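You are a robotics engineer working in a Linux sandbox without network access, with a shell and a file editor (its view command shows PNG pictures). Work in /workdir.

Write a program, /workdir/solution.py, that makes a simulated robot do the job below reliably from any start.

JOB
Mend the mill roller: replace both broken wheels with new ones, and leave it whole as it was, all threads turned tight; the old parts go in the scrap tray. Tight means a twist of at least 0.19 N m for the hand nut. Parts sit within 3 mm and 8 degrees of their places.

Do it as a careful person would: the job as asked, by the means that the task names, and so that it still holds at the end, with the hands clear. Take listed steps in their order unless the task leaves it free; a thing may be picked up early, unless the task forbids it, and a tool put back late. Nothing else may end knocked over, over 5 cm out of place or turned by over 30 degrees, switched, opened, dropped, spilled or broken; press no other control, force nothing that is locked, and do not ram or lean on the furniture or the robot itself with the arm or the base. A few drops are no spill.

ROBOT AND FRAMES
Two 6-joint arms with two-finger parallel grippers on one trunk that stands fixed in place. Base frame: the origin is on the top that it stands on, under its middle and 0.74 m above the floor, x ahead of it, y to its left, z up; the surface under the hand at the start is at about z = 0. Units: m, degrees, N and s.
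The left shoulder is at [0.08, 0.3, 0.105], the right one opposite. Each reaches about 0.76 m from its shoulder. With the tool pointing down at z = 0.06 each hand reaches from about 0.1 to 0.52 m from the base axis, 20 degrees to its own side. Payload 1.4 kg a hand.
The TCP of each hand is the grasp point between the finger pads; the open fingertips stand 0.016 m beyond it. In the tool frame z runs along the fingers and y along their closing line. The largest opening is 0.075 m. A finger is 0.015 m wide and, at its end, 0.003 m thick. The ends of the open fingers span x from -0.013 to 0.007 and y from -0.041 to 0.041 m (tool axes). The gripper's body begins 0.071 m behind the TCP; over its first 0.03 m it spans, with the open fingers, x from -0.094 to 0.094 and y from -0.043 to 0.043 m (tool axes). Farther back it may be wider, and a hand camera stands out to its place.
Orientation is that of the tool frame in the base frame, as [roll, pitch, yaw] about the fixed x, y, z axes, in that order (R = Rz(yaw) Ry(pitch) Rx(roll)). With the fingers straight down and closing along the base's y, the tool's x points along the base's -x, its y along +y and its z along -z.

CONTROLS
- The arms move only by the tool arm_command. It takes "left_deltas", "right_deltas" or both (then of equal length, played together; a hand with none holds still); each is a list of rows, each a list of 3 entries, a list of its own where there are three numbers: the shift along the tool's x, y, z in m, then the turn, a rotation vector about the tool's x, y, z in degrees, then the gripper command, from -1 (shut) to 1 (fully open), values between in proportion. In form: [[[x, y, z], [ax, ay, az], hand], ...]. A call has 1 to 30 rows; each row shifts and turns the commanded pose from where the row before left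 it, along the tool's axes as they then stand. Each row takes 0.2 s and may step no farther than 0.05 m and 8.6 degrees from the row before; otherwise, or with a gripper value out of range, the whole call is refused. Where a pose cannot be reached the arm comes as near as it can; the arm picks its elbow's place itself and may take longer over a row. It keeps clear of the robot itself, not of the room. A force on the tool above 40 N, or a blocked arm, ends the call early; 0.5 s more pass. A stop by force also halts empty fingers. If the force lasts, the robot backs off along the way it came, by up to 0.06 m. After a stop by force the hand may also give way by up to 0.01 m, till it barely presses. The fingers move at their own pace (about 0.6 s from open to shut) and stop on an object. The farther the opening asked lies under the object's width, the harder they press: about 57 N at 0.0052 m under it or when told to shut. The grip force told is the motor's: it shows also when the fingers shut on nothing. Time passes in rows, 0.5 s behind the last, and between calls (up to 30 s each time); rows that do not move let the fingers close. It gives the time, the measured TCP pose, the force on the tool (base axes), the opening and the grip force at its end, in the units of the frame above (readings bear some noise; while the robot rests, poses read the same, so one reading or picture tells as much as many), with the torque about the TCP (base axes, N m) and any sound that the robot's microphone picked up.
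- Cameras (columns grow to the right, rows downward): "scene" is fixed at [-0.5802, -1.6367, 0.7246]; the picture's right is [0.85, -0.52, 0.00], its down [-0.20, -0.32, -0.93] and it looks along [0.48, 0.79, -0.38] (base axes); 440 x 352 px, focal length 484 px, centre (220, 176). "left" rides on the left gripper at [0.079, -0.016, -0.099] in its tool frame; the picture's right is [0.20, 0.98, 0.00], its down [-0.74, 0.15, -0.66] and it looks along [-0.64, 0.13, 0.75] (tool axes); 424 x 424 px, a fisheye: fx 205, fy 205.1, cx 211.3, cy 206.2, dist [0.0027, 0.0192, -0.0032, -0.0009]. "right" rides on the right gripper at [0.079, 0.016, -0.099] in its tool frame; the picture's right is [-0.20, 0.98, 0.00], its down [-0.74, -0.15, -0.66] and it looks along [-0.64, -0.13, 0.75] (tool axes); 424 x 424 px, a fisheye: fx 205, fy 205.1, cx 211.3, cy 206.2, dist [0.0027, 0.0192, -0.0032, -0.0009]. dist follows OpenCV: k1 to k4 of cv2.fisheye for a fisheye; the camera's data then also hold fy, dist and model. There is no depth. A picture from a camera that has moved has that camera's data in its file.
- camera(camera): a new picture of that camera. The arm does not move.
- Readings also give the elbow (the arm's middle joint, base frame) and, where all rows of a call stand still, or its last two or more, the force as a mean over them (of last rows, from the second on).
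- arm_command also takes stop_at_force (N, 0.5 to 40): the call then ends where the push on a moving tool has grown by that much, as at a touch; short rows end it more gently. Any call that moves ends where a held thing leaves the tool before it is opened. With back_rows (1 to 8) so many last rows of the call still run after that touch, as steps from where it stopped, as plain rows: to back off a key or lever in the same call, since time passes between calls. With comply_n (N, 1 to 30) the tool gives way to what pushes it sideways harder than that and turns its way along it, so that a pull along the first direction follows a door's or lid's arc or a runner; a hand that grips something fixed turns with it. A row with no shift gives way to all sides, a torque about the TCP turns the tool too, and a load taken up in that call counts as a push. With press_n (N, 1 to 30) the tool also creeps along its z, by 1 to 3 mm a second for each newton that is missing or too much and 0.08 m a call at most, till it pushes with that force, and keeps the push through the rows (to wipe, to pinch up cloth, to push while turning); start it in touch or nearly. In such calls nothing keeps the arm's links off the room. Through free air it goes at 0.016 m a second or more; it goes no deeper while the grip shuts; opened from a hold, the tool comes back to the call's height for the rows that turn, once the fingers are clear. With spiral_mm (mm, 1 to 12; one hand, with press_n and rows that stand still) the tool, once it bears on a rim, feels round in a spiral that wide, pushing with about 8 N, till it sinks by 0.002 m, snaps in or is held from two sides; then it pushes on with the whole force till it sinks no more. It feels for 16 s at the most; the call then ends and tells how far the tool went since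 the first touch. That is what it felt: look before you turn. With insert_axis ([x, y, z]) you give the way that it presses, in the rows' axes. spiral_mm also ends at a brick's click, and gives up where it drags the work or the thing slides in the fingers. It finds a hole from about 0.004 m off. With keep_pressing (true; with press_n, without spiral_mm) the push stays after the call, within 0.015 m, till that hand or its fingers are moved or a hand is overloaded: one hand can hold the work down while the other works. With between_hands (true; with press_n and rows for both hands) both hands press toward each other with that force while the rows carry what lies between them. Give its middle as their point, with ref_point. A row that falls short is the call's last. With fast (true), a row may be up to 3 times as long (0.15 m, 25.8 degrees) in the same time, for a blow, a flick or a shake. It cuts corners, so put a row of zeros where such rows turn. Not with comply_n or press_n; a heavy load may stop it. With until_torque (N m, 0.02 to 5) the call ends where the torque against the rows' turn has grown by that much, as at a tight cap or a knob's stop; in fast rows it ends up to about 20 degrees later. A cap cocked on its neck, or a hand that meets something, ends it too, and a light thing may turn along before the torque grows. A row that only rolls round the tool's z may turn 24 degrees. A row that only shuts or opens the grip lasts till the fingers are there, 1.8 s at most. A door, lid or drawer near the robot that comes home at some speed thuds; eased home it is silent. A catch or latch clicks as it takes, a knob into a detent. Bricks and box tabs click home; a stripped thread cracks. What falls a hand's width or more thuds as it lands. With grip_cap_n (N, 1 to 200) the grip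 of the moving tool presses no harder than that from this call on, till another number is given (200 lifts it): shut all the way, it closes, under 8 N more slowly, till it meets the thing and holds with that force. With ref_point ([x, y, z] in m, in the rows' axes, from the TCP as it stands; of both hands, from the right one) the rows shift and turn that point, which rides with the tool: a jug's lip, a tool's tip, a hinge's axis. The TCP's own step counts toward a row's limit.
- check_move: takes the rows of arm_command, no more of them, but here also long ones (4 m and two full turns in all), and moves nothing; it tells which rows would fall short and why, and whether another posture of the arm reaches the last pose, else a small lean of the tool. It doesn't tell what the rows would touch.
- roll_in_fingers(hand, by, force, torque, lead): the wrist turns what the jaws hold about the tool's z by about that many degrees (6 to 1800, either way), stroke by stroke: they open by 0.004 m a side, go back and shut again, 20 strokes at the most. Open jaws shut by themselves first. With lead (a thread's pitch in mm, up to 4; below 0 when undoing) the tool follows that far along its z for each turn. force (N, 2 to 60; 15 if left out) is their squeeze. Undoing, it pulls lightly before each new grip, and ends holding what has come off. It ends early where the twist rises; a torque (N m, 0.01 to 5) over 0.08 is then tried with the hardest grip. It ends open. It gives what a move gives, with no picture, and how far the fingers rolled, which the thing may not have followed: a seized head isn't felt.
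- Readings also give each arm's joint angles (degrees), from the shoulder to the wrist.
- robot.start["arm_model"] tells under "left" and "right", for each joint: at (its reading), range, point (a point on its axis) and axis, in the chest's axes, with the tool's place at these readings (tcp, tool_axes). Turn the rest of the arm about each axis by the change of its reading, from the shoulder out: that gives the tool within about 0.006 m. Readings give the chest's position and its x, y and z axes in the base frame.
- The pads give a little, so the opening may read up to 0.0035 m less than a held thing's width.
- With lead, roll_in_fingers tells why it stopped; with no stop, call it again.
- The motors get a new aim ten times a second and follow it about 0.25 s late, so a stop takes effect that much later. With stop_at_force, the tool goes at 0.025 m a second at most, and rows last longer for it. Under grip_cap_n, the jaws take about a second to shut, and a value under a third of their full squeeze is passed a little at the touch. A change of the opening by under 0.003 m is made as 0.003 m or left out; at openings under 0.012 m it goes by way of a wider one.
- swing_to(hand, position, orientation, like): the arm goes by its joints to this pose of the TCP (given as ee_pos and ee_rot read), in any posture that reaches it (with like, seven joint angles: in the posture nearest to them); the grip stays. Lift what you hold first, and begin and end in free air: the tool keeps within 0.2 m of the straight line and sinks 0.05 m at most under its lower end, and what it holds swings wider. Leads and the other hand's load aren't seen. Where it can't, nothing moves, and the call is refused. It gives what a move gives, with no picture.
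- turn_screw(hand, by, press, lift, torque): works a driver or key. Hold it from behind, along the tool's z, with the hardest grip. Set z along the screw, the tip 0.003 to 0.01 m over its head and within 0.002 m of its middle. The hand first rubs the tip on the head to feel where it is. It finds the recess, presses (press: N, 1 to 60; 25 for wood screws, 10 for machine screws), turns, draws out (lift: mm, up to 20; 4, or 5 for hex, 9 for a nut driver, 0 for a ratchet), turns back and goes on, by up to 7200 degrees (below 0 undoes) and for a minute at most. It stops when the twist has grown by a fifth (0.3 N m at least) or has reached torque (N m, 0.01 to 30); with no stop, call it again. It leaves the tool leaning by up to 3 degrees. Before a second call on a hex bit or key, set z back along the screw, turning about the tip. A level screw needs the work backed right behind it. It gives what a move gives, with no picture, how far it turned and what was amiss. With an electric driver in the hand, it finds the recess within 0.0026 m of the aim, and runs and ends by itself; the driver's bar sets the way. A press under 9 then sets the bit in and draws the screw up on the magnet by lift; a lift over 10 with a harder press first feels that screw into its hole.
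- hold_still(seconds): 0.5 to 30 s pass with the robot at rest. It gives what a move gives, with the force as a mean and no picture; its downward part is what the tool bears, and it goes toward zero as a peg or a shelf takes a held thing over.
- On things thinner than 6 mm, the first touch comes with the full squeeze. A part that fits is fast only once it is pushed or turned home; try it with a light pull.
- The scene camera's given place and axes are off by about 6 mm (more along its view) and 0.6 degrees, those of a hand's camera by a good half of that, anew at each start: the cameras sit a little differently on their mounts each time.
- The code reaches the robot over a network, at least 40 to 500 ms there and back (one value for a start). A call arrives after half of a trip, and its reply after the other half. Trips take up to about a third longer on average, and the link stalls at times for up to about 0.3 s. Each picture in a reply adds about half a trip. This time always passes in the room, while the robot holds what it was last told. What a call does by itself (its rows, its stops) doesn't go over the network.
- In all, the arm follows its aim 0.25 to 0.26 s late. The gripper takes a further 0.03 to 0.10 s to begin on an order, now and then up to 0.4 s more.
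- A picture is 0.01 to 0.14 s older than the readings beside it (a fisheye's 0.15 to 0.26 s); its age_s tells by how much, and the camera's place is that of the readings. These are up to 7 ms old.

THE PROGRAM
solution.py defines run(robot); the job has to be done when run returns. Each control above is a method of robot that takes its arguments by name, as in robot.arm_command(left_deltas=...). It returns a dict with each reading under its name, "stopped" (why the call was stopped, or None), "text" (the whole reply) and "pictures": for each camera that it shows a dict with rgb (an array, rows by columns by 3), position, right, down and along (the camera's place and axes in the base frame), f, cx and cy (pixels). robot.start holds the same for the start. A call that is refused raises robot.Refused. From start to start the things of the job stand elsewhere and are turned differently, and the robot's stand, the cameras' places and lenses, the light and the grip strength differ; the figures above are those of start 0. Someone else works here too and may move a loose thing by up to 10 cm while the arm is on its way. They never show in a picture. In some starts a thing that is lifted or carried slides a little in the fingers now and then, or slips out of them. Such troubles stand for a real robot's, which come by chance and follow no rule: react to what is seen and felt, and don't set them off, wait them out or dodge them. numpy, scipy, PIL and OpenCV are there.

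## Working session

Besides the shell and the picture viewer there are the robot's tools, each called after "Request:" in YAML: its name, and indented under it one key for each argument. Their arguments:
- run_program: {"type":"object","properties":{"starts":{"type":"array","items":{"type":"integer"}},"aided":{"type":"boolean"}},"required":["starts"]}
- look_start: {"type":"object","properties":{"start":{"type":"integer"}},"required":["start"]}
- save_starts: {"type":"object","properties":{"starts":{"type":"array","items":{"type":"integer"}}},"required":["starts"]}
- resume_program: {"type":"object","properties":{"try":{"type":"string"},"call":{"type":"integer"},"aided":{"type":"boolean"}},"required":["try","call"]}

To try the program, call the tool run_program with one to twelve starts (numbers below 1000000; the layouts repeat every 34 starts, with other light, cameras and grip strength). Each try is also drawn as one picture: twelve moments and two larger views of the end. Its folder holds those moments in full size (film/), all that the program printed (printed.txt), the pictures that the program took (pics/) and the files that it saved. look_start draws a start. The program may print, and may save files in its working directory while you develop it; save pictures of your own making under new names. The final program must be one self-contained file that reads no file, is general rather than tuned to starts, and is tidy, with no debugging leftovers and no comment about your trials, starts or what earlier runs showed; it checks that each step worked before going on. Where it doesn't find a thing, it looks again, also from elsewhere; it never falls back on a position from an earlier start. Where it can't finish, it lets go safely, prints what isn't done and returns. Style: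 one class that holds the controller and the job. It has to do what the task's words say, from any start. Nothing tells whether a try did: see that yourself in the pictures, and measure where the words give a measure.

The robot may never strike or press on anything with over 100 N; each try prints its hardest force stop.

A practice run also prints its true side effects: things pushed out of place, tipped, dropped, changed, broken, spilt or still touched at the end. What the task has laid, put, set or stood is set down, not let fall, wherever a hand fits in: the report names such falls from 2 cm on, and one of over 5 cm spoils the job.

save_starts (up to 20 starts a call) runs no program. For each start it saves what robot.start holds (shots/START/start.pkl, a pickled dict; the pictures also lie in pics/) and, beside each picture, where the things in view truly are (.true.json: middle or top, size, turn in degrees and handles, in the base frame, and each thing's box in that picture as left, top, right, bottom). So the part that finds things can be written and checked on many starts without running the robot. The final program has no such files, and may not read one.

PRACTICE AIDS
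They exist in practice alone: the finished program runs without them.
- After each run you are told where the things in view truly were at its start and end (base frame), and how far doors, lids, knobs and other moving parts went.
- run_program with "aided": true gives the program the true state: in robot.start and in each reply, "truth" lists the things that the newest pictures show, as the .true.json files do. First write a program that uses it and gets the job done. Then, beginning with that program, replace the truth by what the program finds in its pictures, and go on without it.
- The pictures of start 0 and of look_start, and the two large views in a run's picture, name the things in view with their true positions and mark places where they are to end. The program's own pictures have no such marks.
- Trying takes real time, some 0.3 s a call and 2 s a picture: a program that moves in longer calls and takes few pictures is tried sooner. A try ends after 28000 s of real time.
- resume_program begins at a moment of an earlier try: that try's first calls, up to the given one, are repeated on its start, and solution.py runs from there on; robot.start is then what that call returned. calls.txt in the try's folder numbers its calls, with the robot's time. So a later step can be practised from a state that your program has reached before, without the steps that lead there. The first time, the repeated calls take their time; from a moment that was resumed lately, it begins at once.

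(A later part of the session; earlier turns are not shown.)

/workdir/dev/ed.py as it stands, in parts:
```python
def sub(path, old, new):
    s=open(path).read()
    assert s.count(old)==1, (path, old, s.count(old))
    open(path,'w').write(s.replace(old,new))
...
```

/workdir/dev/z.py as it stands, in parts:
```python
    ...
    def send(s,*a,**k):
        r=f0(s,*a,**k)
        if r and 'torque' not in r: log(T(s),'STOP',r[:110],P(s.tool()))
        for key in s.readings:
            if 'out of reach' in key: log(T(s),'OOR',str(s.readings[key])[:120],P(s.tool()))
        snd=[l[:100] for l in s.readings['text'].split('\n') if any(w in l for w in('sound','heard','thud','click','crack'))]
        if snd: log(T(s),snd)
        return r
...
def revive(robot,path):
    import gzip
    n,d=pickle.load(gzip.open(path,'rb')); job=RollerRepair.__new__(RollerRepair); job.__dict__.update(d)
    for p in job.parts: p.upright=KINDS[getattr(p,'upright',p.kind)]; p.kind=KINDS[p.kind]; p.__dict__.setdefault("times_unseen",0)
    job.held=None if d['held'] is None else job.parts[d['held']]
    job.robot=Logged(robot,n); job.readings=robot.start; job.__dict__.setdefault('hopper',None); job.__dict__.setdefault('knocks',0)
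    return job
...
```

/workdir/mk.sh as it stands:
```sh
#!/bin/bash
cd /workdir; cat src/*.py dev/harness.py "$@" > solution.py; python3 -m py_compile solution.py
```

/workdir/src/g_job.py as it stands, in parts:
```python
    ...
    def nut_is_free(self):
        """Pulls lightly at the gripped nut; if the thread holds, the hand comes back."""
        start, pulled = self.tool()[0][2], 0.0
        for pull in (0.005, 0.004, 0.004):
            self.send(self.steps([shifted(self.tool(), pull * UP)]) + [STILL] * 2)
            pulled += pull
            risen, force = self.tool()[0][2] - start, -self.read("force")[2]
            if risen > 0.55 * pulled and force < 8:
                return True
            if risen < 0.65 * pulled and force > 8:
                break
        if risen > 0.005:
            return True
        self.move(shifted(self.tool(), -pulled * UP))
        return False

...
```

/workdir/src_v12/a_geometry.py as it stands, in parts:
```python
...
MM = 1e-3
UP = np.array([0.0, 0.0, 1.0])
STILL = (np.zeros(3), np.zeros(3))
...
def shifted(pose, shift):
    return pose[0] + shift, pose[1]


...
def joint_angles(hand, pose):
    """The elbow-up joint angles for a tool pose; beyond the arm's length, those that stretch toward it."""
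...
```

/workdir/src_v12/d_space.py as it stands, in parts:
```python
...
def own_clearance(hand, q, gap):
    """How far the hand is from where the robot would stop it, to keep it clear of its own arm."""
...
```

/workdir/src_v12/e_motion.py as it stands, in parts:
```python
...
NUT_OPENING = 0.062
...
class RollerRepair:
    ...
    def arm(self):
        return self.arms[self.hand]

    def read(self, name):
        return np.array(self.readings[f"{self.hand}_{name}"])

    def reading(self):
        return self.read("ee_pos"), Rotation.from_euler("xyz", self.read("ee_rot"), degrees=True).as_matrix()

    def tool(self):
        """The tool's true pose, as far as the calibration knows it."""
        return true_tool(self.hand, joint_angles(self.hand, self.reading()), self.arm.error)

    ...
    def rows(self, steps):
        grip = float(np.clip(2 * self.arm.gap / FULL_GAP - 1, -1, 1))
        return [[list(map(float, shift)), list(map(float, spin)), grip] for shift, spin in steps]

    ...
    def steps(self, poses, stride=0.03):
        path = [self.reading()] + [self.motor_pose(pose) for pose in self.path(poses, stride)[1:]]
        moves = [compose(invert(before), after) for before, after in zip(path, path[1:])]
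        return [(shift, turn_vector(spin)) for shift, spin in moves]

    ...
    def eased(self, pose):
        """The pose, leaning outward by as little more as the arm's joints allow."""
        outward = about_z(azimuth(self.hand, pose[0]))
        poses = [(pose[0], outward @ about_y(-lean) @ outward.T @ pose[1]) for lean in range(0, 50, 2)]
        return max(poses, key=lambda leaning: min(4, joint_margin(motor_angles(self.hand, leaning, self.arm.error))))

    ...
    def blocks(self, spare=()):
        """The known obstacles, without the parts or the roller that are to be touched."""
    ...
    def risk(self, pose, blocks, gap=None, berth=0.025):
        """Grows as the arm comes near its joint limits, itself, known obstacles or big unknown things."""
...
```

Request:
resume_program:
  try: "062_start1053"
  call: 427

```text
start 1053: the program ran to its end; ended at 844 s after 9 calls; force stops 0; side effects: am knob is still touched; picture: runs/064_start1053/film.png
truly, at the start (base frame, m): crusher wheel middle [0.225, -0.2, 0.034], turned -90.0 degrees; crusher wheel middle [0.225, -0.2, 0.061], turned -90.0 degrees; crusher wheel middle [0.306, -0.077, 0.009], turned 44.0 degrees; crusher wheel middle [0.166, 0.012, 0.009], turned 48.0 degrees; drive gear middle [0.225, -0.2, 0.141], turned -90.0 degrees; hand nut middle [0.223, -0.2, 0.163], turned -90.0 degrees; broken wheel middle [0.225, -0.2, 0.088], turned -90.0 degrees; broken wheel middle [0.225, -0.2, 0.115], turned -90.0 degrees; scrap top [0.19, -0.5, 0.004], turned -90.0 degrees; leaflet middle [0.446, -0.448, 0.133], turned -89.0 degrees; apple mill hopper middle [0.5, 0.24, 0.072], turned -82.0 degrees; scrap tray middle [0.19, -0.5, 0.015], turned -90.0 degrees
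truly, at the end (base frame, m): crusher wheel middle [0.225, -0.2, 0.034], turned -90.0 degrees; crusher wheel middle [0.225, -0.2, 0.061], turned -90.0 degrees; crusher wheel middle [0.225, -0.2, 0.115], turned 90.0 degrees; crusher wheel middle [0.225, -0.2, 0.088], turned 0.0 degrees; drive gear middle [0.225, -0.2, 0.141], turned -89.0 degrees; hand nut middle [0.222, -0.203, 0.175], turned 129.0 degrees; broken wheel middle [0.191, -0.465, 0.013], turned 162.0 degrees; broken wheel middle [0.193, -0.535, 0.013], turned 158.0 degrees; scrap top [0.19, -0.5, 0.004], turned -90.0 degrees; leaflet middle [0.446, -0.448, 0.133], turned -89.0 degrees; scrap tray middle [0.19, -0.5, 0.015], turned -90.0 degrees; apple mill hopper middle [0.5, 0.24, 0.072], turned -82.0 degrees
start tcp [ 225.93 -198.66  177.48] hd -34 F [ 0.3 -1.   7.7] T [-0.09  0.    0.04] gap 0.0472
pull tcp [ 223.51 -198.14  178.77] hd -34 F [ 1.   0.3 -3.4] T [-0.01  0.    0.01] gap 0.0472
pull tcp [ 220.71 -201.92  181.33] hd -34 F [ 0.   0.3 -0.9] T [ 0.01 -0.04 -0.03] gap 0.0472
pull tcp [ 220.71 -201.92  181.33] hd -34 F [ 1.   1.4 -1.1] T [ 0.04 -0.01 -0.04] gap 0.0472
pull tcp [ 220.61 -201.92  181.33] hd -34 F [-0.5  0.9 -0.9] T [ 0.   -0.05 -0.06] gap 0.0472
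```

```bash
cd /workdir && CK=$(ls /workdir/runs/063_start1053/ck_mount0_*.pkz | head -1); cat > /tmp/r3.py <<E
def run(robot):
    job=revive(robot,'$CK'); job.arm.gap=0
    def t(tag):
        q=joint_angles(job.hand,job.reading())
        print(tag,'tcp',job.tool()[0]/MM,'F',job.read('force'),job.read('joint angles'),'own %.1f'%(own_clearance(job.hand,q,0.047)/MM),'risk %.1f'%job.risk(job.tool(),job.blocks([job.roller]),NUT_OPENING),[str(k)[:60]+str(v)[:200] for k,v in job.readings.items() if 'reach' in k])
    t('start')
    for pull in (0.005,0.004,0.004):
        job.send(job.steps([shifted(job.tool(), pull * UP)]) + [STILL] * 2); t('pull')
    print(job.readings['text'][:500])
    print(robot.check_move(right_deltas=job.rows(job.steps([shifted(job.tool(), 0.008 * UP)])))['text'][:600])
E
./mk.sh dev/z.py /tmp/r3.py
```

```text
(no output)
```

Request:
resume_program:
  try: "062_start1053"
  call: 427

```text
start 1053: the program ran to its end; ended at 841 s after 4 calls; force stops 0; side effects: am knob is still touched; picture: runs/065_start1053/film.png
truly, at the start (base frame, m): crusher wheel middle [0.225, -0.2, 0.034], turned -90.0 degrees; crusher wheel middle [0.225, -0.2, 0.061], turned -90.0 degrees; crusher wheel middle [0.306, -0.077, 0.009], turned 44.0 degrees; crusher wheel middle [0.166, 0.012, 0.009], turned 48.0 degrees; drive gear middle [0.225, -0.2, 0.141], turned -90.0 degrees; hand nut middle [0.223, -0.2, 0.163], turned -90.0 degrees; broken wheel middle [0.225, -0.2, 0.088], turned -90.0 degrees; broken wheel middle [0.225, -0.2, 0.115], turned -90.0 degrees; scrap top [0.19, -0.5, 0.004], turned -90.0 degrees; leaflet middle [0.446, -0.448, 0.133], turned -89.0 degrees; apple mill hopper middle [0.5, 0.24, 0.072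], turned -82.0 degrees; scrap tray middle [0.19, -0.5, 0.015], turned -90.0 degrees
truly, at the end (base frame, m): crusher wheel middle [0.225, -0.2, 0.034], turned -90.0 degrees; crusher wheel middle [0.225, -0.2, 0.061], turned -90.0 degrees; crusher wheel middle [0.225, -0.2, 0.115], turned 90.0 degrees; crusher wheel middle [0.225, -0.2, 0.088], turned 0.0 degrees; drive gear middle [0.225, -0.2, 0.141], turned -89.0 degrees; hand nut middle [0.222, -0.203, 0.175], turned 129.0 degrees; broken wheel middle [0.191, -0.465, 0.013], turned 162.0 degrees; broken wheel middle [0.193, -0.535, 0.013], turned 158.0 degrees; scrap top [0.19, -0.5, 0.004], turned -90.0 degrees; leaflet middle [0.446, -0.448, 0.133], turned -89.0 degrees; scrap tray middle [0.19, -0.5, 0.015], turned -90.0 degrees; apple mill hopper middle [0.5, 0.24, 0.072], turned -82.0 degrees
start tcp [ 225.93 -198.66  177.48] F [ 0.3 -1.   7.7] [ 31.2 -16.9   0.  106.   84.8 104.1  64.4] own 105.0 risk 1.5 []
pull tcp [ 223.7  -198.24  178.78] F [-0.1  0.3 -3.1] [ 31.2 -16.5   0.  105.4  85.9 103.6  64.7] own 104.0 risk 2.2 []
pull tcp [ 220.61 -202.52  180.93] F [-0.4 -0.6 -2.5] [ 30.5 -16.4   0.  104.8  87.4 103.4  64.5] own 101.2 risk inf []
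pull tcp [ 220.61 -202.52  180.93] F [-1.5  0.3 -1.9] [ 30.5 -16.4   0.  104.8  87.4 103.4  64.5] own 101.2 risk inf ['right hand out of reach, approached as far as the arm canrow 1 (row 1: joint 4 at its end (1 is at the shoulder); short by 0.006 m and 0.0 degrees)']
time_s: 840.2
left_ee_pos: [0.2592, 0.4981, 0.3279]
left_ee_rot: [179.9, 39.4, -135.2]
left_force: [-0.7, -0.6, -0.4]
left_ft_torque: [-0.01, 0.02, 0.01]
left_finger_gap: 0.0752
left_grasp_force: 0.0
left_joint angles: [-44.8, -8.5, 0.0, 68.3, 80.8, 90.1, 0.0]
left_elbow: [0.046, 0.2871, 0.3661]
right_ee_pos: [0.2216, -0.205, 0.1795]
right_ee_rot: [-178.0, 13.9, 145.8]
right_force: [-1.5, 0.3, -1.9]
right_ft_torque: [-0.01, -0.05, 0.0]
right_finger_gap: 0.0472
right_grasp_force: 36.0
right_joint
right hand would fall short: row 1 (row 1: joint 4 at its end (1 is at the shoulder); short by 0.008 m and 0.0 degrees; no clear posture reaches the last pose from here; it does with the tool turned by [15.0, 3.0, 2.0] degrees about the base axes)
```

```bash
cd /workdir && grep -c OOR runs/05[2-9]*/trace.txt runs/06[01]*/trace.txt | grep -v ":0"; grep -h -B1 OOR runs/05[7-9]*/trace.txt runs/06[01]*/trace.txt | cut -c1-190 | head -12
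cat > /tmp/e.py <<'E'
exec(open('/workdir/dev/ed.py').read())
sub('/workdir/src/g_job.py',"self.send(self.steps([shifted(self.tool(), pull * UP)]) + [STILL] * 2)","self.send(self.steps([self.eased(shifted(self.tool(), pull * UP))]) + [STILL] * 2)")
E
python3 /tmp/e.py; CK=$(ls /workdir/runs/063_start1053/ck_mount0_*.pkz | head -1); cat > /tmp/r3.py <<E
def run(robot):
    job=revive(robot,'$CK'); job.arm.gap=0
    f=job.send
    def send(*a,**k):
        r=f(*a,**k); print('tcp',job.tool()[0]/MM,'F',job.read('force'),'T',job.read('ft_torque'),job.read('joint angles'),[str(v)[:80] for k,v in job.readings.items() if 'reach' in k]); return r
    job.send=send
    print(job.tool()[0]/MM); print('free',job.nut_is_free())
E
./mk.sh dev/z.py /tmp/r3.py
```

```text
runs/052_start492/trace.txt:1
runs/054_start687/trace.txt:1
runs/054_start699/trace.txt:1
runs/055_start705/trace.txt:1
runs/056_start687/trace.txt:1
runs/057_start853/trace.txt:1
runs/057_start855/trace.txt:1
runs/058_start891/trace.txt:2
runs/061_start1061/trace.txt:1
 305  588s examine#22 new wheel HELD (232.3 -200.3 172.2|-0.1 t8.2) got (232.7 -199.6 169.0|0.3 t9.2) share 0.77 good 91 
 308  592s OOR row 1 (row 1: joint 4 at its end (1 is at the shoulder); short by 0.004 m and 0.0 degrees) (228.5 -198.5 185.8|179.8 t175.0)
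--
 398  716s nut range 15 [-77.5  75. ]
 399  718s OOR row 1 (row 1: the arm can't take that pose from this posture; short by 0.0 m and 3.0 degrees) (201.9 -141.5 176.4|154.9 t166.8)
--
 661 1131s examine#67 new wheel HELD (121.9 -197.2 172.3|-0.2 t10.5) got (122.3 -195.9 169.8|-0.0 t10.0) share 0.78 good 89 
 663 1134s OOR row 1 (row 1: joint 4 at its end (1 is at the shoulder); short by 0.004 m and 0.0 degrees) (118.5 -206.2 186.4|-133.0 t165.2)
--
 676 1164s examine#69 new wheel HELD (122.5 -198.8 172.0|-1.5 t12.1) got (122.5 -198.4 171.8|-1.4 t12.5) share 0.74 good 84 
 679 1169s OOR row 1 (row 1: joint 4 at its end (1 is at the shoulder); short by 0.003 m and 1.0 degrees) (118.6 -204.6 188.7|-125.3 t165.2)
--
```

Request:
resume_program:
  try: "062_start1053"
  call: 427

```text
start 1053: the program ran to its end; ended at 839 s after 2 calls; force stops 0; side effects: am knob is still touched; picture: runs/066_start1053/film.png
truly, at the start (base frame, m): crusher wheel middle [0.225, -0.2, 0.034], turned -90.0 degrees; crusher wheel middle [0.225, -0.2, 0.061], turned -90.0 degrees; crusher wheel middle [0.306, -0.077, 0.009], turned 44.0 degrees; crusher wheel middle [0.166, 0.012, 0.009], turned 48.0 degrees; drive gear middle [0.225, -0.2, 0.141], turned -90.0 degrees; hand nut middle [0.223, -0.2, 0.163], turned -90.0 degrees; broken wheel middle [0.225, -0.2, 0.088], turned -90.0 degrees; broken wheel middle [0.225, -0.2, 0.115], turned -90.0 degrees; scrap top [0.19, -0.5, 0.004], turned -90.0 degrees; leaflet middle [0.446, -0.448, 0.133], turned -89.0 degrees; apple mill hopper middle [0.5, 0.24, 0.072], turned -82.0 degrees; scrap tray middle [0.19, -0.5, 0.015], turned -90.0 degrees
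truly, at the end (base frame, m): crusher wheel middle [0.225, -0.2, 0.034], turned -90.0 degrees; crusher wheel middle [0.225, -0.2, 0.061], turned -90.0 degrees; crusher wheel middle [0.225, -0.2, 0.115], turned 90.0 degrees; crusher wheel middle [0.225, -0.2, 0.088], turned 0.0 degrees; drive gear middle [0.225, -0.2, 0.141], turned -89.0 degrees; hand nut middle [0.222, -0.202, 0.177], turned 129.0 degrees; broken wheel middle [0.191, -0.465, 0.013], turned 162.0 degrees; broken wheel middle [0.193, -0.535, 0.013], turned 158.0 degrees; scrap top [0.19, -0.5, 0.004], turned -90.0 degrees; leaflet middle [0.446, -0.448, 0.133], turned -89.0 degrees; scrap tray middle [0.19, -0.5, 0.015], turned -90.0 degrees; apple mill hopper middle [0.5, 0.24, 0.072], turned -82.0 degrees
[ 225.93 -198.66  177.48]
tcp [ 224.14 -198.51  179.82] F [ 1.2  1.7 -2.2] T [ 0.01 -0.02  0.  ] [ 31.1 -19.6   0.  107.4  83.4 103.6  64.8] []
tcp [ 219.93 -201.65  183.37] F [2.  0.2 0.6] T [-0.02 -0.02  0.01] [ 30.9 -21.6   0.  107.9  83.6 103.5  64.7] []
free True
```

Request:
resume_program:
  try: "063_start1053"
  call: 437

```text
start 1053: the program ran to its end; ended at 855 s after 2 calls; force stops 0; side effects: am knob is still touched; picture: runs/067_start1053/film.png
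truly, at the start (base frame, m): crusher wheel middle [0.225, -0.2, 0.034], turned -90.0 degrees; crusher wheel middle [0.225, -0.2, 0.061], turned -90.0 degrees; crusher wheel middle [0.306, -0.077, 0.009], turned 44.0 degrees; crusher wheel middle [0.166, 0.012, 0.009], turned 48.0 degrees; drive gear middle [0.225, -0.2, 0.141], turned -90.0 degrees; hand nut middle [0.223, -0.2, 0.163], turned -90.0 degrees; broken wheel middle [0.225, -0.2, 0.088], turned -90.0 degrees; broken wheel middle [0.225, -0.2, 0.115], turned -90.0 degrees; scrap top [0.19, -0.5, 0.004], turned -90.0 degrees; leaflet middle [0.446, -0.448, 0.133], turned -89.0 degrees; apple mill hopper middle [0.5, 0.24, 0.072], turned -82.0 degrees; scrap tray middle [0.19, -0.5, 0.015], turned -90.0 degrees
truly, at the end (base frame, m): crusher wheel middle [0.225, -0.2, 0.034], turned -90.0 degrees; crusher wheel middle [0.225, -0.2, 0.061], turned -90.0 degrees; crusher wheel middle [0.225, -0.2, 0.115], turned 90.0 degrees; crusher wheel middle [0.225, -0.2, 0.088], turned 0.0 degrees; drive gear middle [0.225, -0.2, 0.141], turned -89.0 degrees; hand nut middle [0.226, -0.199, 0.171], turned 130.0 degrees; broken wheel middle [0.192, -0.465, 0.013], turned 162.0 degrees; broken wheel middle [0.194, -0.536, 0.013], turned 158.0 degrees; scrap top [0.19, -0.5, 0.004], turned -90.0 degrees; leaflet middle [0.446, -0.448, 0.133], turned -89.0 degrees; scrap tray middle [0.19, -0.5, 0.015], turned -90.0 degrees; apple mill hopper middle [0.5, 0.24, 0.072], turned -82.0 degrees
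[ 225.42 -198.01  177.4 ]
tcp [ 225.74 -198.85  178.92] F [  3.2   4.5 -11.1] T [-0.3   0.34 -0.02] [ 30.6 -19.7   0.  107.7  82.8 103.4  64.5] []
tcp [ 225.26 -198.5   177.65] F [3.1 4.1 7.2] T [-0.67  0.38 -0.04] [ 30.8 -20.6   0.  108.6  81.9 103.5  64.5] []
free False
```

```bash
cd /workdir && cat > /tmp/e.py <<'E'
exec(open('/workdir/dev/ed.py').read())
p='/workdir/src/g_job.py'
sub(p,"""            self.send(self.steps([self.eased(shifted(self.tool(), pull * UP))]) + [STILL] * 2)
""","""            aim = shifted(self.tool(), pull * UP)
            self.send(self.steps([self.eased(aim) if pulled else aim]) + [STILL] * 2)
""")
sub(p,'''        """Pulls lightly at the gripped nut; if the thread holds, the hand comes back."""
''','''        """Pulls lightly at the gripped nut; if the thread holds, the hand comes back.

        If the first pull tells nothing, the wrist may be at its end, so the next ones may lean outward.
        """
''')
E
python3 /tmp/e.py; ./mk.sh dev/z.py /tmp/r3.py
```

```text
(no output)
```

Request:
resume_program:
  try: "062_start1053"
  call: 427

```text
start 1053: the program ran to its end; ended at 839 s after 2 calls; force stops 0; side effects: am knob is still touched; picture: runs/068_start1053/film.png
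truly, at the start (base frame, m): crusher wheel middle [0.225, -0.2, 0.034], turned -90.0 degrees; crusher wheel middle [0.225, -0.2, 0.061], turned -90.0 degrees; crusher wheel middle [0.306, -0.077, 0.009], turned 44.0 degrees; crusher wheel middle [0.166, 0.012, 0.009], turned 48.0 degrees; drive gear middle [0.225, -0.2, 0.141], turned -90.0 degrees; hand nut middle [0.223, -0.2, 0.163], turned -90.0 degrees; broken wheel middle [0.225, -0.2, 0.088], turned -90.0 degrees; broken wheel middle [0.225, -0.2, 0.115], turned -90.0 degrees; scrap top [0.19, -0.5, 0.004], turned -90.0 degrees; leaflet middle [0.446, -0.448, 0.133], turned -89.0 degrees; apple mill hopper middle [0.5, 0.24, 0.072], turned -82.0 degrees; scrap tray middle [0.19, -0.5, 0.015], turned -90.0 degrees
truly, at the end (base frame, m): crusher wheel middle [0.225, -0.2, 0.034], turned -90.0 degrees; crusher wheel middle [0.225, -0.2, 0.061], turned -90.0 degrees; crusher wheel middle [0.225, -0.2, 0.115], turned 90.0 degrees; crusher wheel middle [0.225, -0.2, 0.088], turned 0.0 degrees; drive gear middle [0.225, -0.2, 0.141], turned -89.0 degrees; hand nut middle [0.22, -0.203, 0.178], turned 130.0 degrees; broken wheel middle [0.191, -0.465, 0.013], turned 162.0 degrees; broken wheel middle [0.193, -0.535, 0.013], turned 158.0 degrees; scrap top [0.19, -0.5, 0.004], turned -90.0 degrees; leaflet middle [0.446, -0.448, 0.133], turned -89.0 degrees; scrap tray middle [0.19, -0.5, 0.015], turned -90.0 degrees; apple mill hopper middle [0.5, 0.24, 0.072], turned -82.0 degrees
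[ 225.93 -198.66  177.48]
tcp [ 223.7  -198.24  178.78] F [-0.1  0.3 -3.1] T [ 0.03 -0.01  0.01] [ 31.2 -16.5   0.  105.4  85.9 103.6  64.7] []
tcp [ 218.81 -202.13  183.8 ] F [ 1.5 -0.2  0.2] T [-0.03  0.02  0.01] [ 31.  -19.6   0.  106.3  85.7 103.6  64.7] []
free True
```

```bash
cd /workdir && rm -rf src_v12; cp -r src src_v12; cat src/*.py > solution.py; python3 dev/lint.py solution.py | tail -2; python3 -m py_compile solution.py; md5sum solution.py; tail -4 solution.py
```

```text
1920 lines; long: []
[]
d3ba2d4c0d7a3e54cd9ca0b0cc1c16d6  solution.py


def run(robot):
    RollerRepair(robot).mend()
```

Request:
run_program:
  starts: [34033,34000,34002,34007,34009,34014,34017,34019,34024,34028,34031,34005]

```text
start 34033: the program ran to its end; ended at 1065 s after 569 calls; force stops 0; side effects: none; picture: runs/069_start34033/film.png
truly, at the start (base frame, m): crusher wheel middle [0.225, -0.2, 0.034], turned -90.0 degrees; crusher wheel middle [0.225, -0.2, 0.061], turned -90.0 degrees; crusher wheel middle [0.306, -0.077, 0.009], turned 44.0 degrees; crusher wheel middle [0.166, 0.012, 0.009], turned 48.0 degrees; drive gear middle [0.225, -0.2, 0.141], turned -90.0 degrees; hand nut middle [0.223, -0.2, 0.163], turned -90.0 degrees; broken wheel middle [0.225, -0.2, 0.088], turned -90.0 degrees; broken wheel middle [0.225, -0.2, 0.115], turned -90.0 degrees; scrap top [0.19, -0.5, 0.004], turned -90.0 degrees; leaflet middle [0.446, -0.448, 0.133], turned -89.0 degrees; apple mill hopper middle [0.5, 0.24, 0.072], turned -82.0 degrees; scrap tray middle [0.19, -0.5, 0.015], turned -90.0 degrees
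truly, at the end (base frame, m): crusher wheel middle [0.225, -0.2, 0.034], turned -90.0 degrees; crusher wheel middle [0.225, -0.2, 0.061], turned -90.0 degrees; crusher wheel middle [0.225, -0.2, 0.115], turned 90.0 degrees; crusher wheel middle [0.225, -0.2, 0.088], turned -1.0 degrees; drive gear middle [0.225, -0.2, 0.141], turned -89.0 degrees; hand nut middle [0.223, -0.2, 0.163], turned -77.0 degrees; broken wheel middle [0.194, -0.465, 0.013], turned 156.0 degrees; broken wheel middle [0.193, -0.536, 0.013], turned 164.0 degrees; leaflet middle [0.446, -0.448, 0.133], turned -89.0 degrees; scrap tray middle [0.19, -0.5, 0.015], turned -90.0 degrees; apple mill hopper middle [0.5, 0.24, 0.072], turned -82.0 degrees
Trying again: the gear slipped out of the fingers
The roller is mended.

start 34000: the program ran to its end; ended at 1073 s after 651 calls; force stops 0; side effects: none; picture: runs/069_start34000/film.png
truly, at the start (base frame, m): crusher wheel middle [0.225, -0.2, 0.034], turned -90.0 degrees; spacer middle [0.225, -0.2, 0.048], turned -90.0 degrees; crusher wheel middle [0.225, -0.2, 0.061], turned -90.0 degrees; spacer middle [0.225, -0.2, 0.075], turned -90.0 degrees; crusher wheel middle [0.328, -0.011, 0.009], turned 100.0 degrees; spacer middle [0.225, -0.2, 0.101], turned -90.0 degrees; crusher wheel middle [0.242, -0.338, 0.009], turned 6.0 degrees; spacer middle [0.225, -0.2, 0.128], turned -90.0 degrees; drive gear middle [0.225, -0.2, 0.141], turned -90.0 degrees; hand nut middle [0.223, -0.2, 0.163], turned -90.0 degrees; broken wheel middle [0.225, -0.2, 0.088], turned -90.0 degrees; broken wheel middle [0.225, -0.2, 0.115], turned -90.0 degrees; scrap top [0.19, -0.5, 0.004], turned -90.0 degrees; apple mill hopper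 middle [0.5, 0.24, 0.072], turned -82.0 degrees; scrap tray middle [0.19, -0.5, 0.015], turned -90.0 degrees; leaflet middle [0.425, -0.56, 0.133], turned -101.0 degrees
truly, at the end (base frame, m): crusher wheel middle [0.225, -0.2, 0.034], turned -90.0 degrees; spacer middle [0.225, -0.2, 0.048], turned -90.0 degrees; crusher wheel middle [0.225, -0.2, 0.061], turned -90.0 degrees; spacer middle [0.225, -0.2, 0.075], turned -90.0 degrees; crusher wheel middle [0.225, -0.2, 0.115], turned 90.0 degrees; spacer middle [0.225, -0.2, 0.101], turned -91.0 degrees; crusher wheel middle [0.225, -0.2, 0.088], turned 91.0 degrees; spacer middle [0.225, -0.2, 0.128], turned -91.0 degrees; drive gear middle [0.225, -0.2, 0.141], turned -89.0 degrees; hand nut middle [0.224, -0.201, 0.163], turned -40.0 degrees; broken wheel middle [0.195, -0.536, 0.013], turned 152.0 degrees; broken wheel middle [0.195, -0.465, 0.013], turned 162.0 degrees; scrap top [0.19, -0.5, 0.004], turned -90.0 degrees; scrap tray middle [0.19, -0.5, 0.015], turned -90.0 degrees; apple mill hopper middle [0.5, 0.24, 0.072], turned -82.0 degrees
The roller is mended.

start 34002: the program ran to its end; ended at 1783 s after 801 calls; force stops 0; side effects: none; picture: runs/069_start34002/film.png
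truly, at the start (base frame, m): crusher wheel middle [0.194, 0.159, 0.034], turned 45.0 degrees; crusher wheel middle [0.194, 0.159, 0.061], turned 45.0 degrees; crusher wheel middle [0.093, 0.054, 0.009], turned -16.0 degrees; crusher wheel middle [0.235, -0.048, 0.009], turned 17.0 degrees; drive gear middle [0.194, 0.159, 0.141], turned 45.0 degrees; hand nut middle [0.196, 0.158, 0.163], turned 45.0 degrees; broken wheel middle [0.194, 0.159, 0.088], turned 45.0 degrees; broken wheel middle [0.194, 0.159, 0.115], turned 45.0 degrees; scrap top [0.431, 0.346, 0.004], turned 45.0 degrees; scrap tray middle [0.431, 0.346, 0.015], turned 45.0 degrees; leaflet middle [0.248, 0.577, 0.133], turned 30.0 degrees
truly, at the end (base frame, m): crusher wheel middle [0.195, 0.159, 0.034], turned 45.0 degrees; spacer middle [0.195, 0.159, 0.048], turned 45.0 degrees; crusher wheel middle [0.195, 0.159, 0.061], turned 45.0 degrees; spacer middle [0.195, 0.159, 0.075], turned 45.0 degrees; crusher wheel middle [0.195, 0.159, 0.115], turned 45.0 degrees; spacer middle [0.195, 0.159, 0.101], turned 45.0 degrees; crusher wheel middle [0.195, 0.159, 0.088], turned 46.0 degrees; spacer middle [0.195, 0.159, 0.128], turned 45.0 degrees; drive gear middle [0.194, 0.159, 0.141], turned 136.0 degrees; hand nut middle [0.308, 0.233, 0.017], turned -17.0 degrees; broken wheel middle [0.412, 0.322, 0.013], turned 109.0 degrees; broken wheel middle [0.461, 0.375, 0.013], turned 115.0 degrees; scrap top [0.431, 0.346, 0.004], turned 45.0 degrees; scrap tray middle [0.431, 0.346, 0.015], turned 45.0 degrees; leaflet middle [0.248, 0.577, 0.133], turned 30.0 degrees
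Trying again: the gear slipped out of the fingers
Trying again: the hand nut slipped out of the fingers
Trying again: the hand nut is not where it was
Trying again: the hand nut is not where it was
Trying again: the hand nut is not where it was
Trying again: the hand nut is not where it was
Trying again: the hand nut is not where it was
Trying again: the hand nut is not where it was
Trying again: the hand nut is not where it was
Trying again: the hand nut is not where it was
Trying again: the hand nut is not where it was
Trying again: the hand nut is not where it was
Trying again: the hand nut is not where it was
Not done: put on the hand nut.

start 34007: the program ran to its end; ended at 1618 s after 1087 calls; force stops 0; side effects: none; picture: runs/069_start34007/film.png
truly, at the start (base frame, m): crusher wheel middle [0.125, -0.2, 0.034], turned -90.0 degrees; crusher wheel middle [0.125, -0.2, 0.061], turned -90.0 degrees; crusher wheel middle [0.174, 0.209, 0.009], turned -49.0 degrees; crusher wheel middle [0.069, -0.078, 0.009], turned 1.0 degrees; drive gear middle [0.125, -0.2, 0.141], turned -90.0 degrees; hand nut middle [0.123, -0.2, 0.163], turned -90.0 degrees; broken wheel middle [0.125, -0.2, 0.088], turned -90.0 degrees; broken wheel middle [0.125, -0.2, 0.115], turned -90.0 degrees; scrap top [0.09, -0.5, 0.004], turned -90.0 degrees; apple mill hopper middle [0.398, 0.24, 0.072], turned -82.0 degrees; leaflet middle [0.339, -0.546, 0.133], turned -77.0 degrees; scrap tray middle [0.09, -0.5, 0.015], turned -90.0 degrees
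truly, at the end (base frame, m): crusher wheel middle [0.125, -0.2, 0.034], turned -90.0 degrees; crusher wheel middle [0.125, -0.2, 0.061], turned -90.0 degrees; crusher wheel middle [0.125, -0.2, 0.088], turned -90.0 degrees; crusher wheel middle [0.125, -0.2, 0.115], turned 0.0 degrees; drive gear middle [0.125, -0.2, 0.141], turned -89.0 degrees; hand nut middle [0.124, -0.201, 0.163], turned -40.0 degrees; broken wheel middle [0.092, -0.467, 0.013], turned -161.0 degrees; broken wheel middle [0.092, -0.539, 0.013], turned 160.0 degrees; scrap top [0.09, -0.5, 0.004], turned -90.0 degrees; apple mill hopper middle [0.398, 0.24, 0.072], turned -82.0 degrees
The roller is mended.

start 34009: the program ran to its end; ended at 1044 s after 566 calls; force stops 0; side effects: none; picture: runs/069_start34009/film.png
truly, at the start (base frame, m): crusher wheel middle [0.225, -0.2, 0.034], turned -90.0 degrees; spacer middle [0.225, -0.2, 0.048], turned -90.0 degrees; crusher wheel middle [0.225, -0.2, 0.061], turned -90.0 degrees; spacer middle [0.225, -0.2, 0.075], turned -90.0 degrees; crusher wheel middle [0.118, -0.147, 0.009], turned 56.0 degrees; spacer middle [0.225, -0.2, 0.101], turned -90.0 degrees; crusher wheel middle [0.184, 0.027, 0.009], turned 29.0 degrees; spacer middle [0.225, -0.2, 0.128], turned -90.0 degrees; drive gear middle [0.225, -0.2, 0.141], turned -90.0 degrees; hand nut middle [0.223, -0.2, 0.163], turned -87.0 degrees; broken wheel middle [0.225, -0.2, 0.088], turned -90.0 degrees; broken wheel middle [0.225, -0.2, 0.115], turned -90.0 degrees; apple mill hopper middle [0.5, 0.24, 0.072], turned -82.0 degrees; leaflet middle [0.49, -0.498, 0.133], turned -91.0 degrees; scrap tray middle [0.19, -0.5, 0.015], turned -90.0 degrees
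truly, at the end (base frame, m): crusher wheel middle [0.225, -0.2, 0.034], turned -90.0 degrees; spacer middle [0.225, -0.2, 0.048], turned -90.0 degrees; crusher wheel middle [0.225, -0.2, 0.061], turned -90.0 degrees; spacer middle [0.225, -0.2, 0.075], turned -90.0 degrees; crusher wheel middle [0.225, -0.2, 0.115], turned 90.0 degrees; spacer middle [0.225, -0.2, 0.101], turned -90.0 degrees; crusher wheel middle [0.225, -0.2, 0.088], turned -1.0 degrees; spacer middle [0.225, -0.2, 0.128], turned -90.0 degrees; drive gear middle [0.225, -0.2, 0.141], turned -89.0 degrees; hand nut middle [0.225, -0.202, 0.163], turned -3.0 degrees; broken wheel middle [0.195, -0.47, 0.013], turned 161.0 degrees; broken wheel middle [0.196, -0.54, 0.013], turned 155.0 degrees; scrap tray middle [0.19, -0.5, 0.015], turned -90.0 degrees; leaflet middle [0.49, -0.498, 0.133], turned -91.0 degrees; apple mill hopper middle [0.5, 0.24, 0.072], turned -82.0 degrees
Trying again: the gear slipped out of the fingers
The roller is mended.

start 34014: the program ran to its end; ended at 1023 s after 568 calls; force stops 0; side effects: none; picture: runs/069_start34014/film.png
truly, at the start (base frame, m): crusher wheel middle [0.194, 0.159, 0.034], turned 45.0 degrees; crusher wheel middle [0.194, 0.159, 0.061], turned 45.0 degrees; crusher wheel middle [0.185, 0.003, 0.009], turned 86.0 degrees; crusher wheel middle [0.101, 0.057, 0.009], turned 89.0 degrees; drive gear middle [0.194, 0.159, 0.141], turned 45.0 degrees; hand nut middle [0.196, 0.158, 0.163], turned 45.0 degrees; broken wheel middle [0.194, 0.159, 0.088], turned 45.0 degrees; broken wheel middle [0.194, 0.159, 0.115], turned 45.0 degrees; scrap top [0.431, 0.346, 0.004], turned 45.0 degrees; scrap tray middle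 [0.431, 0.346, 0.015], turned 45.0 degrees; leaflet middle [0.29, 0.573, 0.133], turned 33.0 degrees
truly, at the end (base frame, m): crusher wheel middle [0.195, 0.159, 0.034], turned 45.0 degrees; crusher wheel middle [0.195, 0.159, 0.061], turned 45.0 degrees; crusher wheel middle [0.195, 0.159, 0.088], turned 135.0 degrees; crusher wheel middle [0.194, 0.159, 0.115], turned 135.0 degrees; drive gear middle [0.195, 0.159, 0.141], turned 46.0 degrees; hand nut middle [0.195, 0.158, 0.163], turned 33.0 degrees; broken wheel middle [0.46, 0.371, 0.013], turned 116.0 degrees; broken wheel middle [0.412, 0.322, 0.013], turned 110.0 degrees; scrap tray middle [0.431, 0.346, 0.015], turned 45.0 degrees
The roller is mended.

start 34017: the program ran to its end; ended at 1051 s after 594 calls; force stops 0; side effects: none; picture: runs/069_start34017/film.png
truly, at the start (base frame, m): crusher wheel middle [0.277, 0.035, 0.009], turned 134.0 degrees; scrap top [0.431, 0.346, 0.004], turned 45.0 degrees; scrap tray middle [0.431, 0.346, 0.015], turned 45.0 degrees; leaflet middle [0.247, 0.558, 0.133], turned 29.0 degrees
truly, at the end (base frame, m): crusher wheel middle [0.195, 0.159, 0.034], turned 45.0 degrees; crusher wheel middle [0.195, 0.159, 0.061], turned 45.0 degrees; crusher wheel middle [0.195, 0.159, 0.115], turned 45.0 degrees; crusher wheel middle [0.195, 0.159, 0.088], turned 135.0 degrees; drive gear middle [0.194, 0.159, 0.141], turned 46.0 degrees; hand nut middle [0.196, 0.16, 0.163], turned 108.0 degrees; scrap tray middle [0.431, 0.346, 0.015], turned 45.0 degrees; leaflet middle [0.247, 0.558, 0.133], turned 29.0 degrees
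Trying again: the new wheel is not where it was
The roller is mended.

start 34019: the program ran to its end; ended at 1115 s after 569 calls; force stops 0; side effects: none; picture: runs/069_start34019/film.png
truly, at the start (base frame, m): crusher wheel middle [0.225, -0.2, 0.034], turned -90.0 degrees; crusher wheel middle [0.225, -0.2, 0.061], turned -90.0 degrees; crusher wheel middle [0.312, -0.021, 0.009], turned -42.0 degrees; crusher wheel middle [0.176, 0.021, 0.009], turned -148.0 degrees; drive gear middle [0.225, -0.2, 0.141], turned -90.0 degrees; hand nut middle [0.223, -0.2, 0.163], turned -90.0 degrees; broken wheel middle [0.225, -0.2, 0.088], turned -90.0 degrees; broken wheel middle [0.225, -0.2, 0.115], turned -90.0 degrees; scrap top [0.19, -0.5, 0.004], turned -90.0 degrees; leaflet middle [0.428, -0.457, 0.133], turned -103.0 degrees; apple mill hopper middle [0.5, 0.24, 0.072], turned -82.0 degrees; scrap tray middle [0.19, -0.5, 0.015], turned -90.0 degrees
truly, at the end (base frame, m): crusher wheel middle [0.225, -0.2, 0.034], turned -90.0 degrees; crusher wheel middle [0.225, -0.2, 0.061], turned -90.0 degrees; crusher wheel middle [0.225, -0.2, 0.088], turned -90.0 degrees; spacer middle [0.225, -0.2, 0.101], turned -91.0 degrees; crusher wheel middle [0.225, -0.2, 0.115], turned -180.0 degrees; spacer middle [0.225, -0.2, 0.128], turned -90.0 degrees; drive gear middle [0.225, -0.2, 0.141], turned -89.0 degrees; hand nut middle [0.223, -0.2, 0.163], turned -77.0 degrees; broken wheel middle [0.194, -0.536, 0.013], turned 135.0 degrees; broken wheel middle [0.194, -0.466, 0.013], turned 160.0 degrees; scrap top [0.19, -0.5, 0.004], turned -90.0 degrees; leaflet middle [0.428, -0.457, 0.133], turned -103.0 degrees; scrap tray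 middle [0.19, -0.5, 0.015], turned -90.0 degrees
The roller is mended.

start 34024: the program ran to its end; ended at 1176 s after 584 calls; force stops 0; side effects: none; picture: runs/069_start34024/film.png
truly, at the start (base frame, m): crusher wheel middle [0.225, -0.15, 0.034], turned -90.0 degrees; crusher wheel middle [0.225, -0.15, 0.061], turned -90.0 degrees; crusher wheel middle [0.075, -0.166, 0.009], turned -52.0 degrees; spacer middle [0.225, -0.15, 0.101], turned -90.0 degrees; crusher wheel middle [0.242, 0.063, 0.009], turned -17.0 degrees; drive gear middle [0.225, -0.15, 0.141], turned -90.0 degrees; hand nut middle [0.223, -0.15, 0.163], turned -90.0 degrees; broken wheel middle [0.225, -0.15, 0.088], turned -90.0 degrees; broken wheel middle [0.225, -0.15, 0.115], turned -90.0 degrees; scrap top [0.19, -0.45, 0.004], turned -90.0 degrees; leaflet middle [0.421, -0.439, 0.133], turned -100.0 degrees; apple mill hopper middle [0.5, 0.29, 0.072], turned -82.0 degrees; scrap tray middle [0.19, -0.45, 0.015], turned -90.0 degrees
truly, at the end (base frame, m): crusher wheel middle [0.225, -0.15, 0.034], turned -90.0 degrees; crusher wheel middle [0.225, -0.15, 0.061], turned -90.0 degrees; crusher wheel middle [0.225, -0.15, 0.088], turned 180.0 degrees; crusher wheel middle [0.225, -0.15, 0.115], turned 0.0 degrees; drive gear middle [0.225, -0.15, 0.141], turned -89.0 degrees; hand nut middle [0.225, -0.152, 0.163], turned -14.0 degrees; broken wheel middle [0.191, -0.483, 0.013], turned 129.0 degrees; broken wheel middle [0.193, -0.415, 0.013], turned 158.0 degrees; scrap top [0.19, -0.45, 0.004], turned -90.0 degrees; scrap tray middle [0.19, -0.45, 0.015], turned -90.0 degrees; leaflet middle [0.421, -0.439, 0.133], turned -100.0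 degrees; apple mill hopper middle [0.5, 0.29, 0.072], turned -82.0 degrees
The roller is mended.

start 34028: the program ran to its end; ended at 1194 s after 662 calls; force stops 0; side effects: none; picture: runs/069_start34028/film.png
truly, at the start (base frame, m): crusher wheel middle [0.225, -0.2, 0.034], turned -90.0 degrees; spacer middle [0.225, -0.2, 0.048], turned -90.0 degrees; crusher wheel middle [0.225, -0.2, 0.061], turned -90.0 degrees; spacer middle [0.225, -0.2, 0.075], turned -90.0 degrees; crusher wheel middle [0.176, 0.016, 0.009], turned -91.0 degrees; spacer middle [0.225, -0.2, 0.101], turned -90.0 degrees; crusher wheel middle [0.276, 0.044, 0.009], turned 100.0 degrees; spacer middle [0.225, -0.2, 0.128], turned -90.0 degrees; drive gear middle [0.225, -0.2, 0.141], turned -90.0 degrees; hand nut middle [0.223, -0.2, 0.163], turned -90.0 degrees; broken wheel middle [0.225, -0.2, 0.088], turned -90.0 degrees; broken wheel middle [0.225, -0.2, 0.115], turned -90.0 degrees; scrap top [0.19, -0.5, 0.004], turned -90.0 degrees; leaflet middle [0.429, -0.362, 0.133], turned -81.0 degrees; apple mill hopper middle [0.5, 0.24, 0.072], turned -82.0 degrees; scrap tray middle [0.19, -0.5, 0.015], turned -90.0 degrees
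truly, at the end (base frame, m): crusher wheel middle [0.225, -0.2, 0.034], turned -90.0 degrees; spacer middle [0.225, -0.2, 0.048], turned -90.0 degrees; crusher wheel middle [0.225, -0.2, 0.061], turned -91.0 degrees; spacer middle [0.225, -0.2, 0.075], turned -91.0 degrees; crusher wheel middle [0.225, -0.2, 0.115], turned 180.0 degrees; spacer middle [0.225, -0.2, 0.101], turned -91.0 degrees; crusher wheel middle [0.225, -0.2, 0.088], turned 89.0 degrees; spacer middle [0.225, -0.2, 0.128], turned -90.0 degrees; drive gear middle [0.225, -0.2, 0.141], turned -89.0 degrees; hand nut middle [0.225, -0.202, 0.163], turned -8.0 degrees; leaflet middle [0.429, -0.362, 0.133], turned -81.0 degrees; scrap tray middle [0.19, -0.5, 0.015], turned -90.0 degrees; apple mill hopper middle [0.5, 0.24, 0.072], turned -82.0 degrees
The roller is mended.

start 34031: the program ran to its end; ended at 1213 s after 660 calls; force stops 0; side effects: none; picture: runs/069_start34031/film.png
truly, at the start (base frame, m): crusher wheel middle [0.225, -0.2, 0.034], turned -90.0 degrees; crusher wheel middle [0.225, -0.2, 0.061], turned -90.0 degrees; crusher wheel middle [0.23, -0.049, 0.009], turned 36.0 degrees; crusher wheel middle [0.425, -0.025, 0.009], turned 129.0 degrees; drive gear middle [0.225, -0.2, 0.141], turned -90.0 degrees; hand nut middle [0.223, -0.2, 0.163], turned -90.0 degrees; broken wheel middle [0.225, -0.2, 0.088], turned -90.0 degrees; broken wheel middle [0.225, -0.2, 0.115], turned -90.0 degrees; scrap top [0.19, -0.5, 0.004], turned -90.0 degrees; apple mill hopper middle [0.5, 0.24, 0.072], turned -82.0 degrees; scrap tray middle [0.19, -0.5, 0.015], turned -90.0 degrees; leaflet middle [0.426, -0.543, 0.133], turned -95.0 degrees
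truly, at the end (base frame, m): crusher wheel middle [0.225, -0.2, 0.034], turned -90.0 degrees; crusher wheel middle [0.225, -0.2, 0.061], turned -90.0 degrees; crusher wheel middle [0.225, -0.2, 0.088], turned 0.0 degrees; crusher wheel middle [0.225, -0.2, 0.115], turned 90.0 degrees; drive gear middle [0.225, -0.2, 0.141], turned -89.0 degrees; hand nut middle [0.224, -0.202, 0.163], turned -25.0 degrees; scrap tray middle [0.19, -0.5, 0.015], turned -90.0 degrees; apple mill hopper middle [0.5, 0.24, 0.072], turned -82.0 degrees; leaflet middle [0.426, -0.543, 0.133], turned -95.0 degrees
Trying again: the hand nut slipped out of the fingers
Trying again: the hand nut is not where it was
Trying again: the hand nut is not where it was
Trying again: the hand nut is not where it was
The roller is mended.

start 34005: the program ran to its end; ended at 922 s after 502 calls; force stops 0; side effects: none; picture: runs/069_start34005/film.png
truly, at the start (base frame, m): crusher wheel middle [0.225, -0.15, 0.034], turned -90.0 degrees; spacer middle [0.225, -0.15, 0.048], turned -90.0 degrees; crusher wheel middle [0.225, -0.15, 0.061], turned -90.0 degrees; spacer middle [0.225, -0.15, 0.075], turned -90.0 degrees; crusher wheel middle [0.314, -0.021, 0.009], turned 30.0 degrees; spacer middle [0.225, -0.15, 0.101], turned -90.0 degrees; crusher wheel middle [0.323, 0.073, 0.009], turned 162.0 degrees; spacer middle [0.225, -0.15, 0.128], turned -90.0 degrees; drive gear middle [0.225, -0.15, 0.141], turned -90.0 degrees; hand nut middle [0.223, -0.15, 0.163], turned -90.0 degrees; broken wheel middle [0.225, -0.15, 0.088], turned -90.0 degrees; broken wheel middle [0.225, -0.15, 0.115], turned -90.0 degrees; scrap top [0.19, -0.45, 0.004], turned -90.0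 degrees; leaflet middle [0.514, -0.365, 0.133], turned -90.0 degrees; apple mill hopper middle [0.5, 0.29, 0.072], turned -82.0 degrees; scrap tray middle [0.19, -0.45, 0.015], turned -90.0 degrees
truly, at the end (base frame, m): crusher wheel middle [0.225, -0.15, 0.034], turned -90.0 degrees; spacer middle [0.225, -0.15, 0.048], turned -90.0 degrees; crusher wheel middle [0.225, -0.15, 0.061], turned -90.0 degrees; spacer middle [0.225, -0.15, 0.075], turned -90.0 degrees; crusher wheel middle [0.225, -0.15, 0.088], turned 0.0 degrees; spacer middle [0.225, -0.15, 0.101], turned -90.0 degrees; crusher wheel middle [0.225, -0.15, 0.115], turned -180.0 degrees; spacer middle [0.225, -0.15, 0.128], turned -89.0 degrees; drive gear middle [0.225, -0.15, 0.141], turned -89.0 degrees; hand nut middle [0.224, -0.151, 0.163], turned -42.0 degrees; broken wheel middle [0.195, -0.417, 0.013], turned 133.0 degrees; broken wheel middle [0.193, -0.489, 0.013], turned 165.0 degrees; scrap top [0.19, -0.45, 0.004], turned -90.0 degrees; scrap tray middle [0.19, -0.45, 0.015], turned -90.0 degrees; apple mill hopper middle [0.5, 0.29, 0.072], turned -82.0 degrees; leaflet middle [0.514, -0.365, 0.133], turned -90.0 degrees
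Trying again: the broken wheel slipped out of the fingers
The roller is mended.
```

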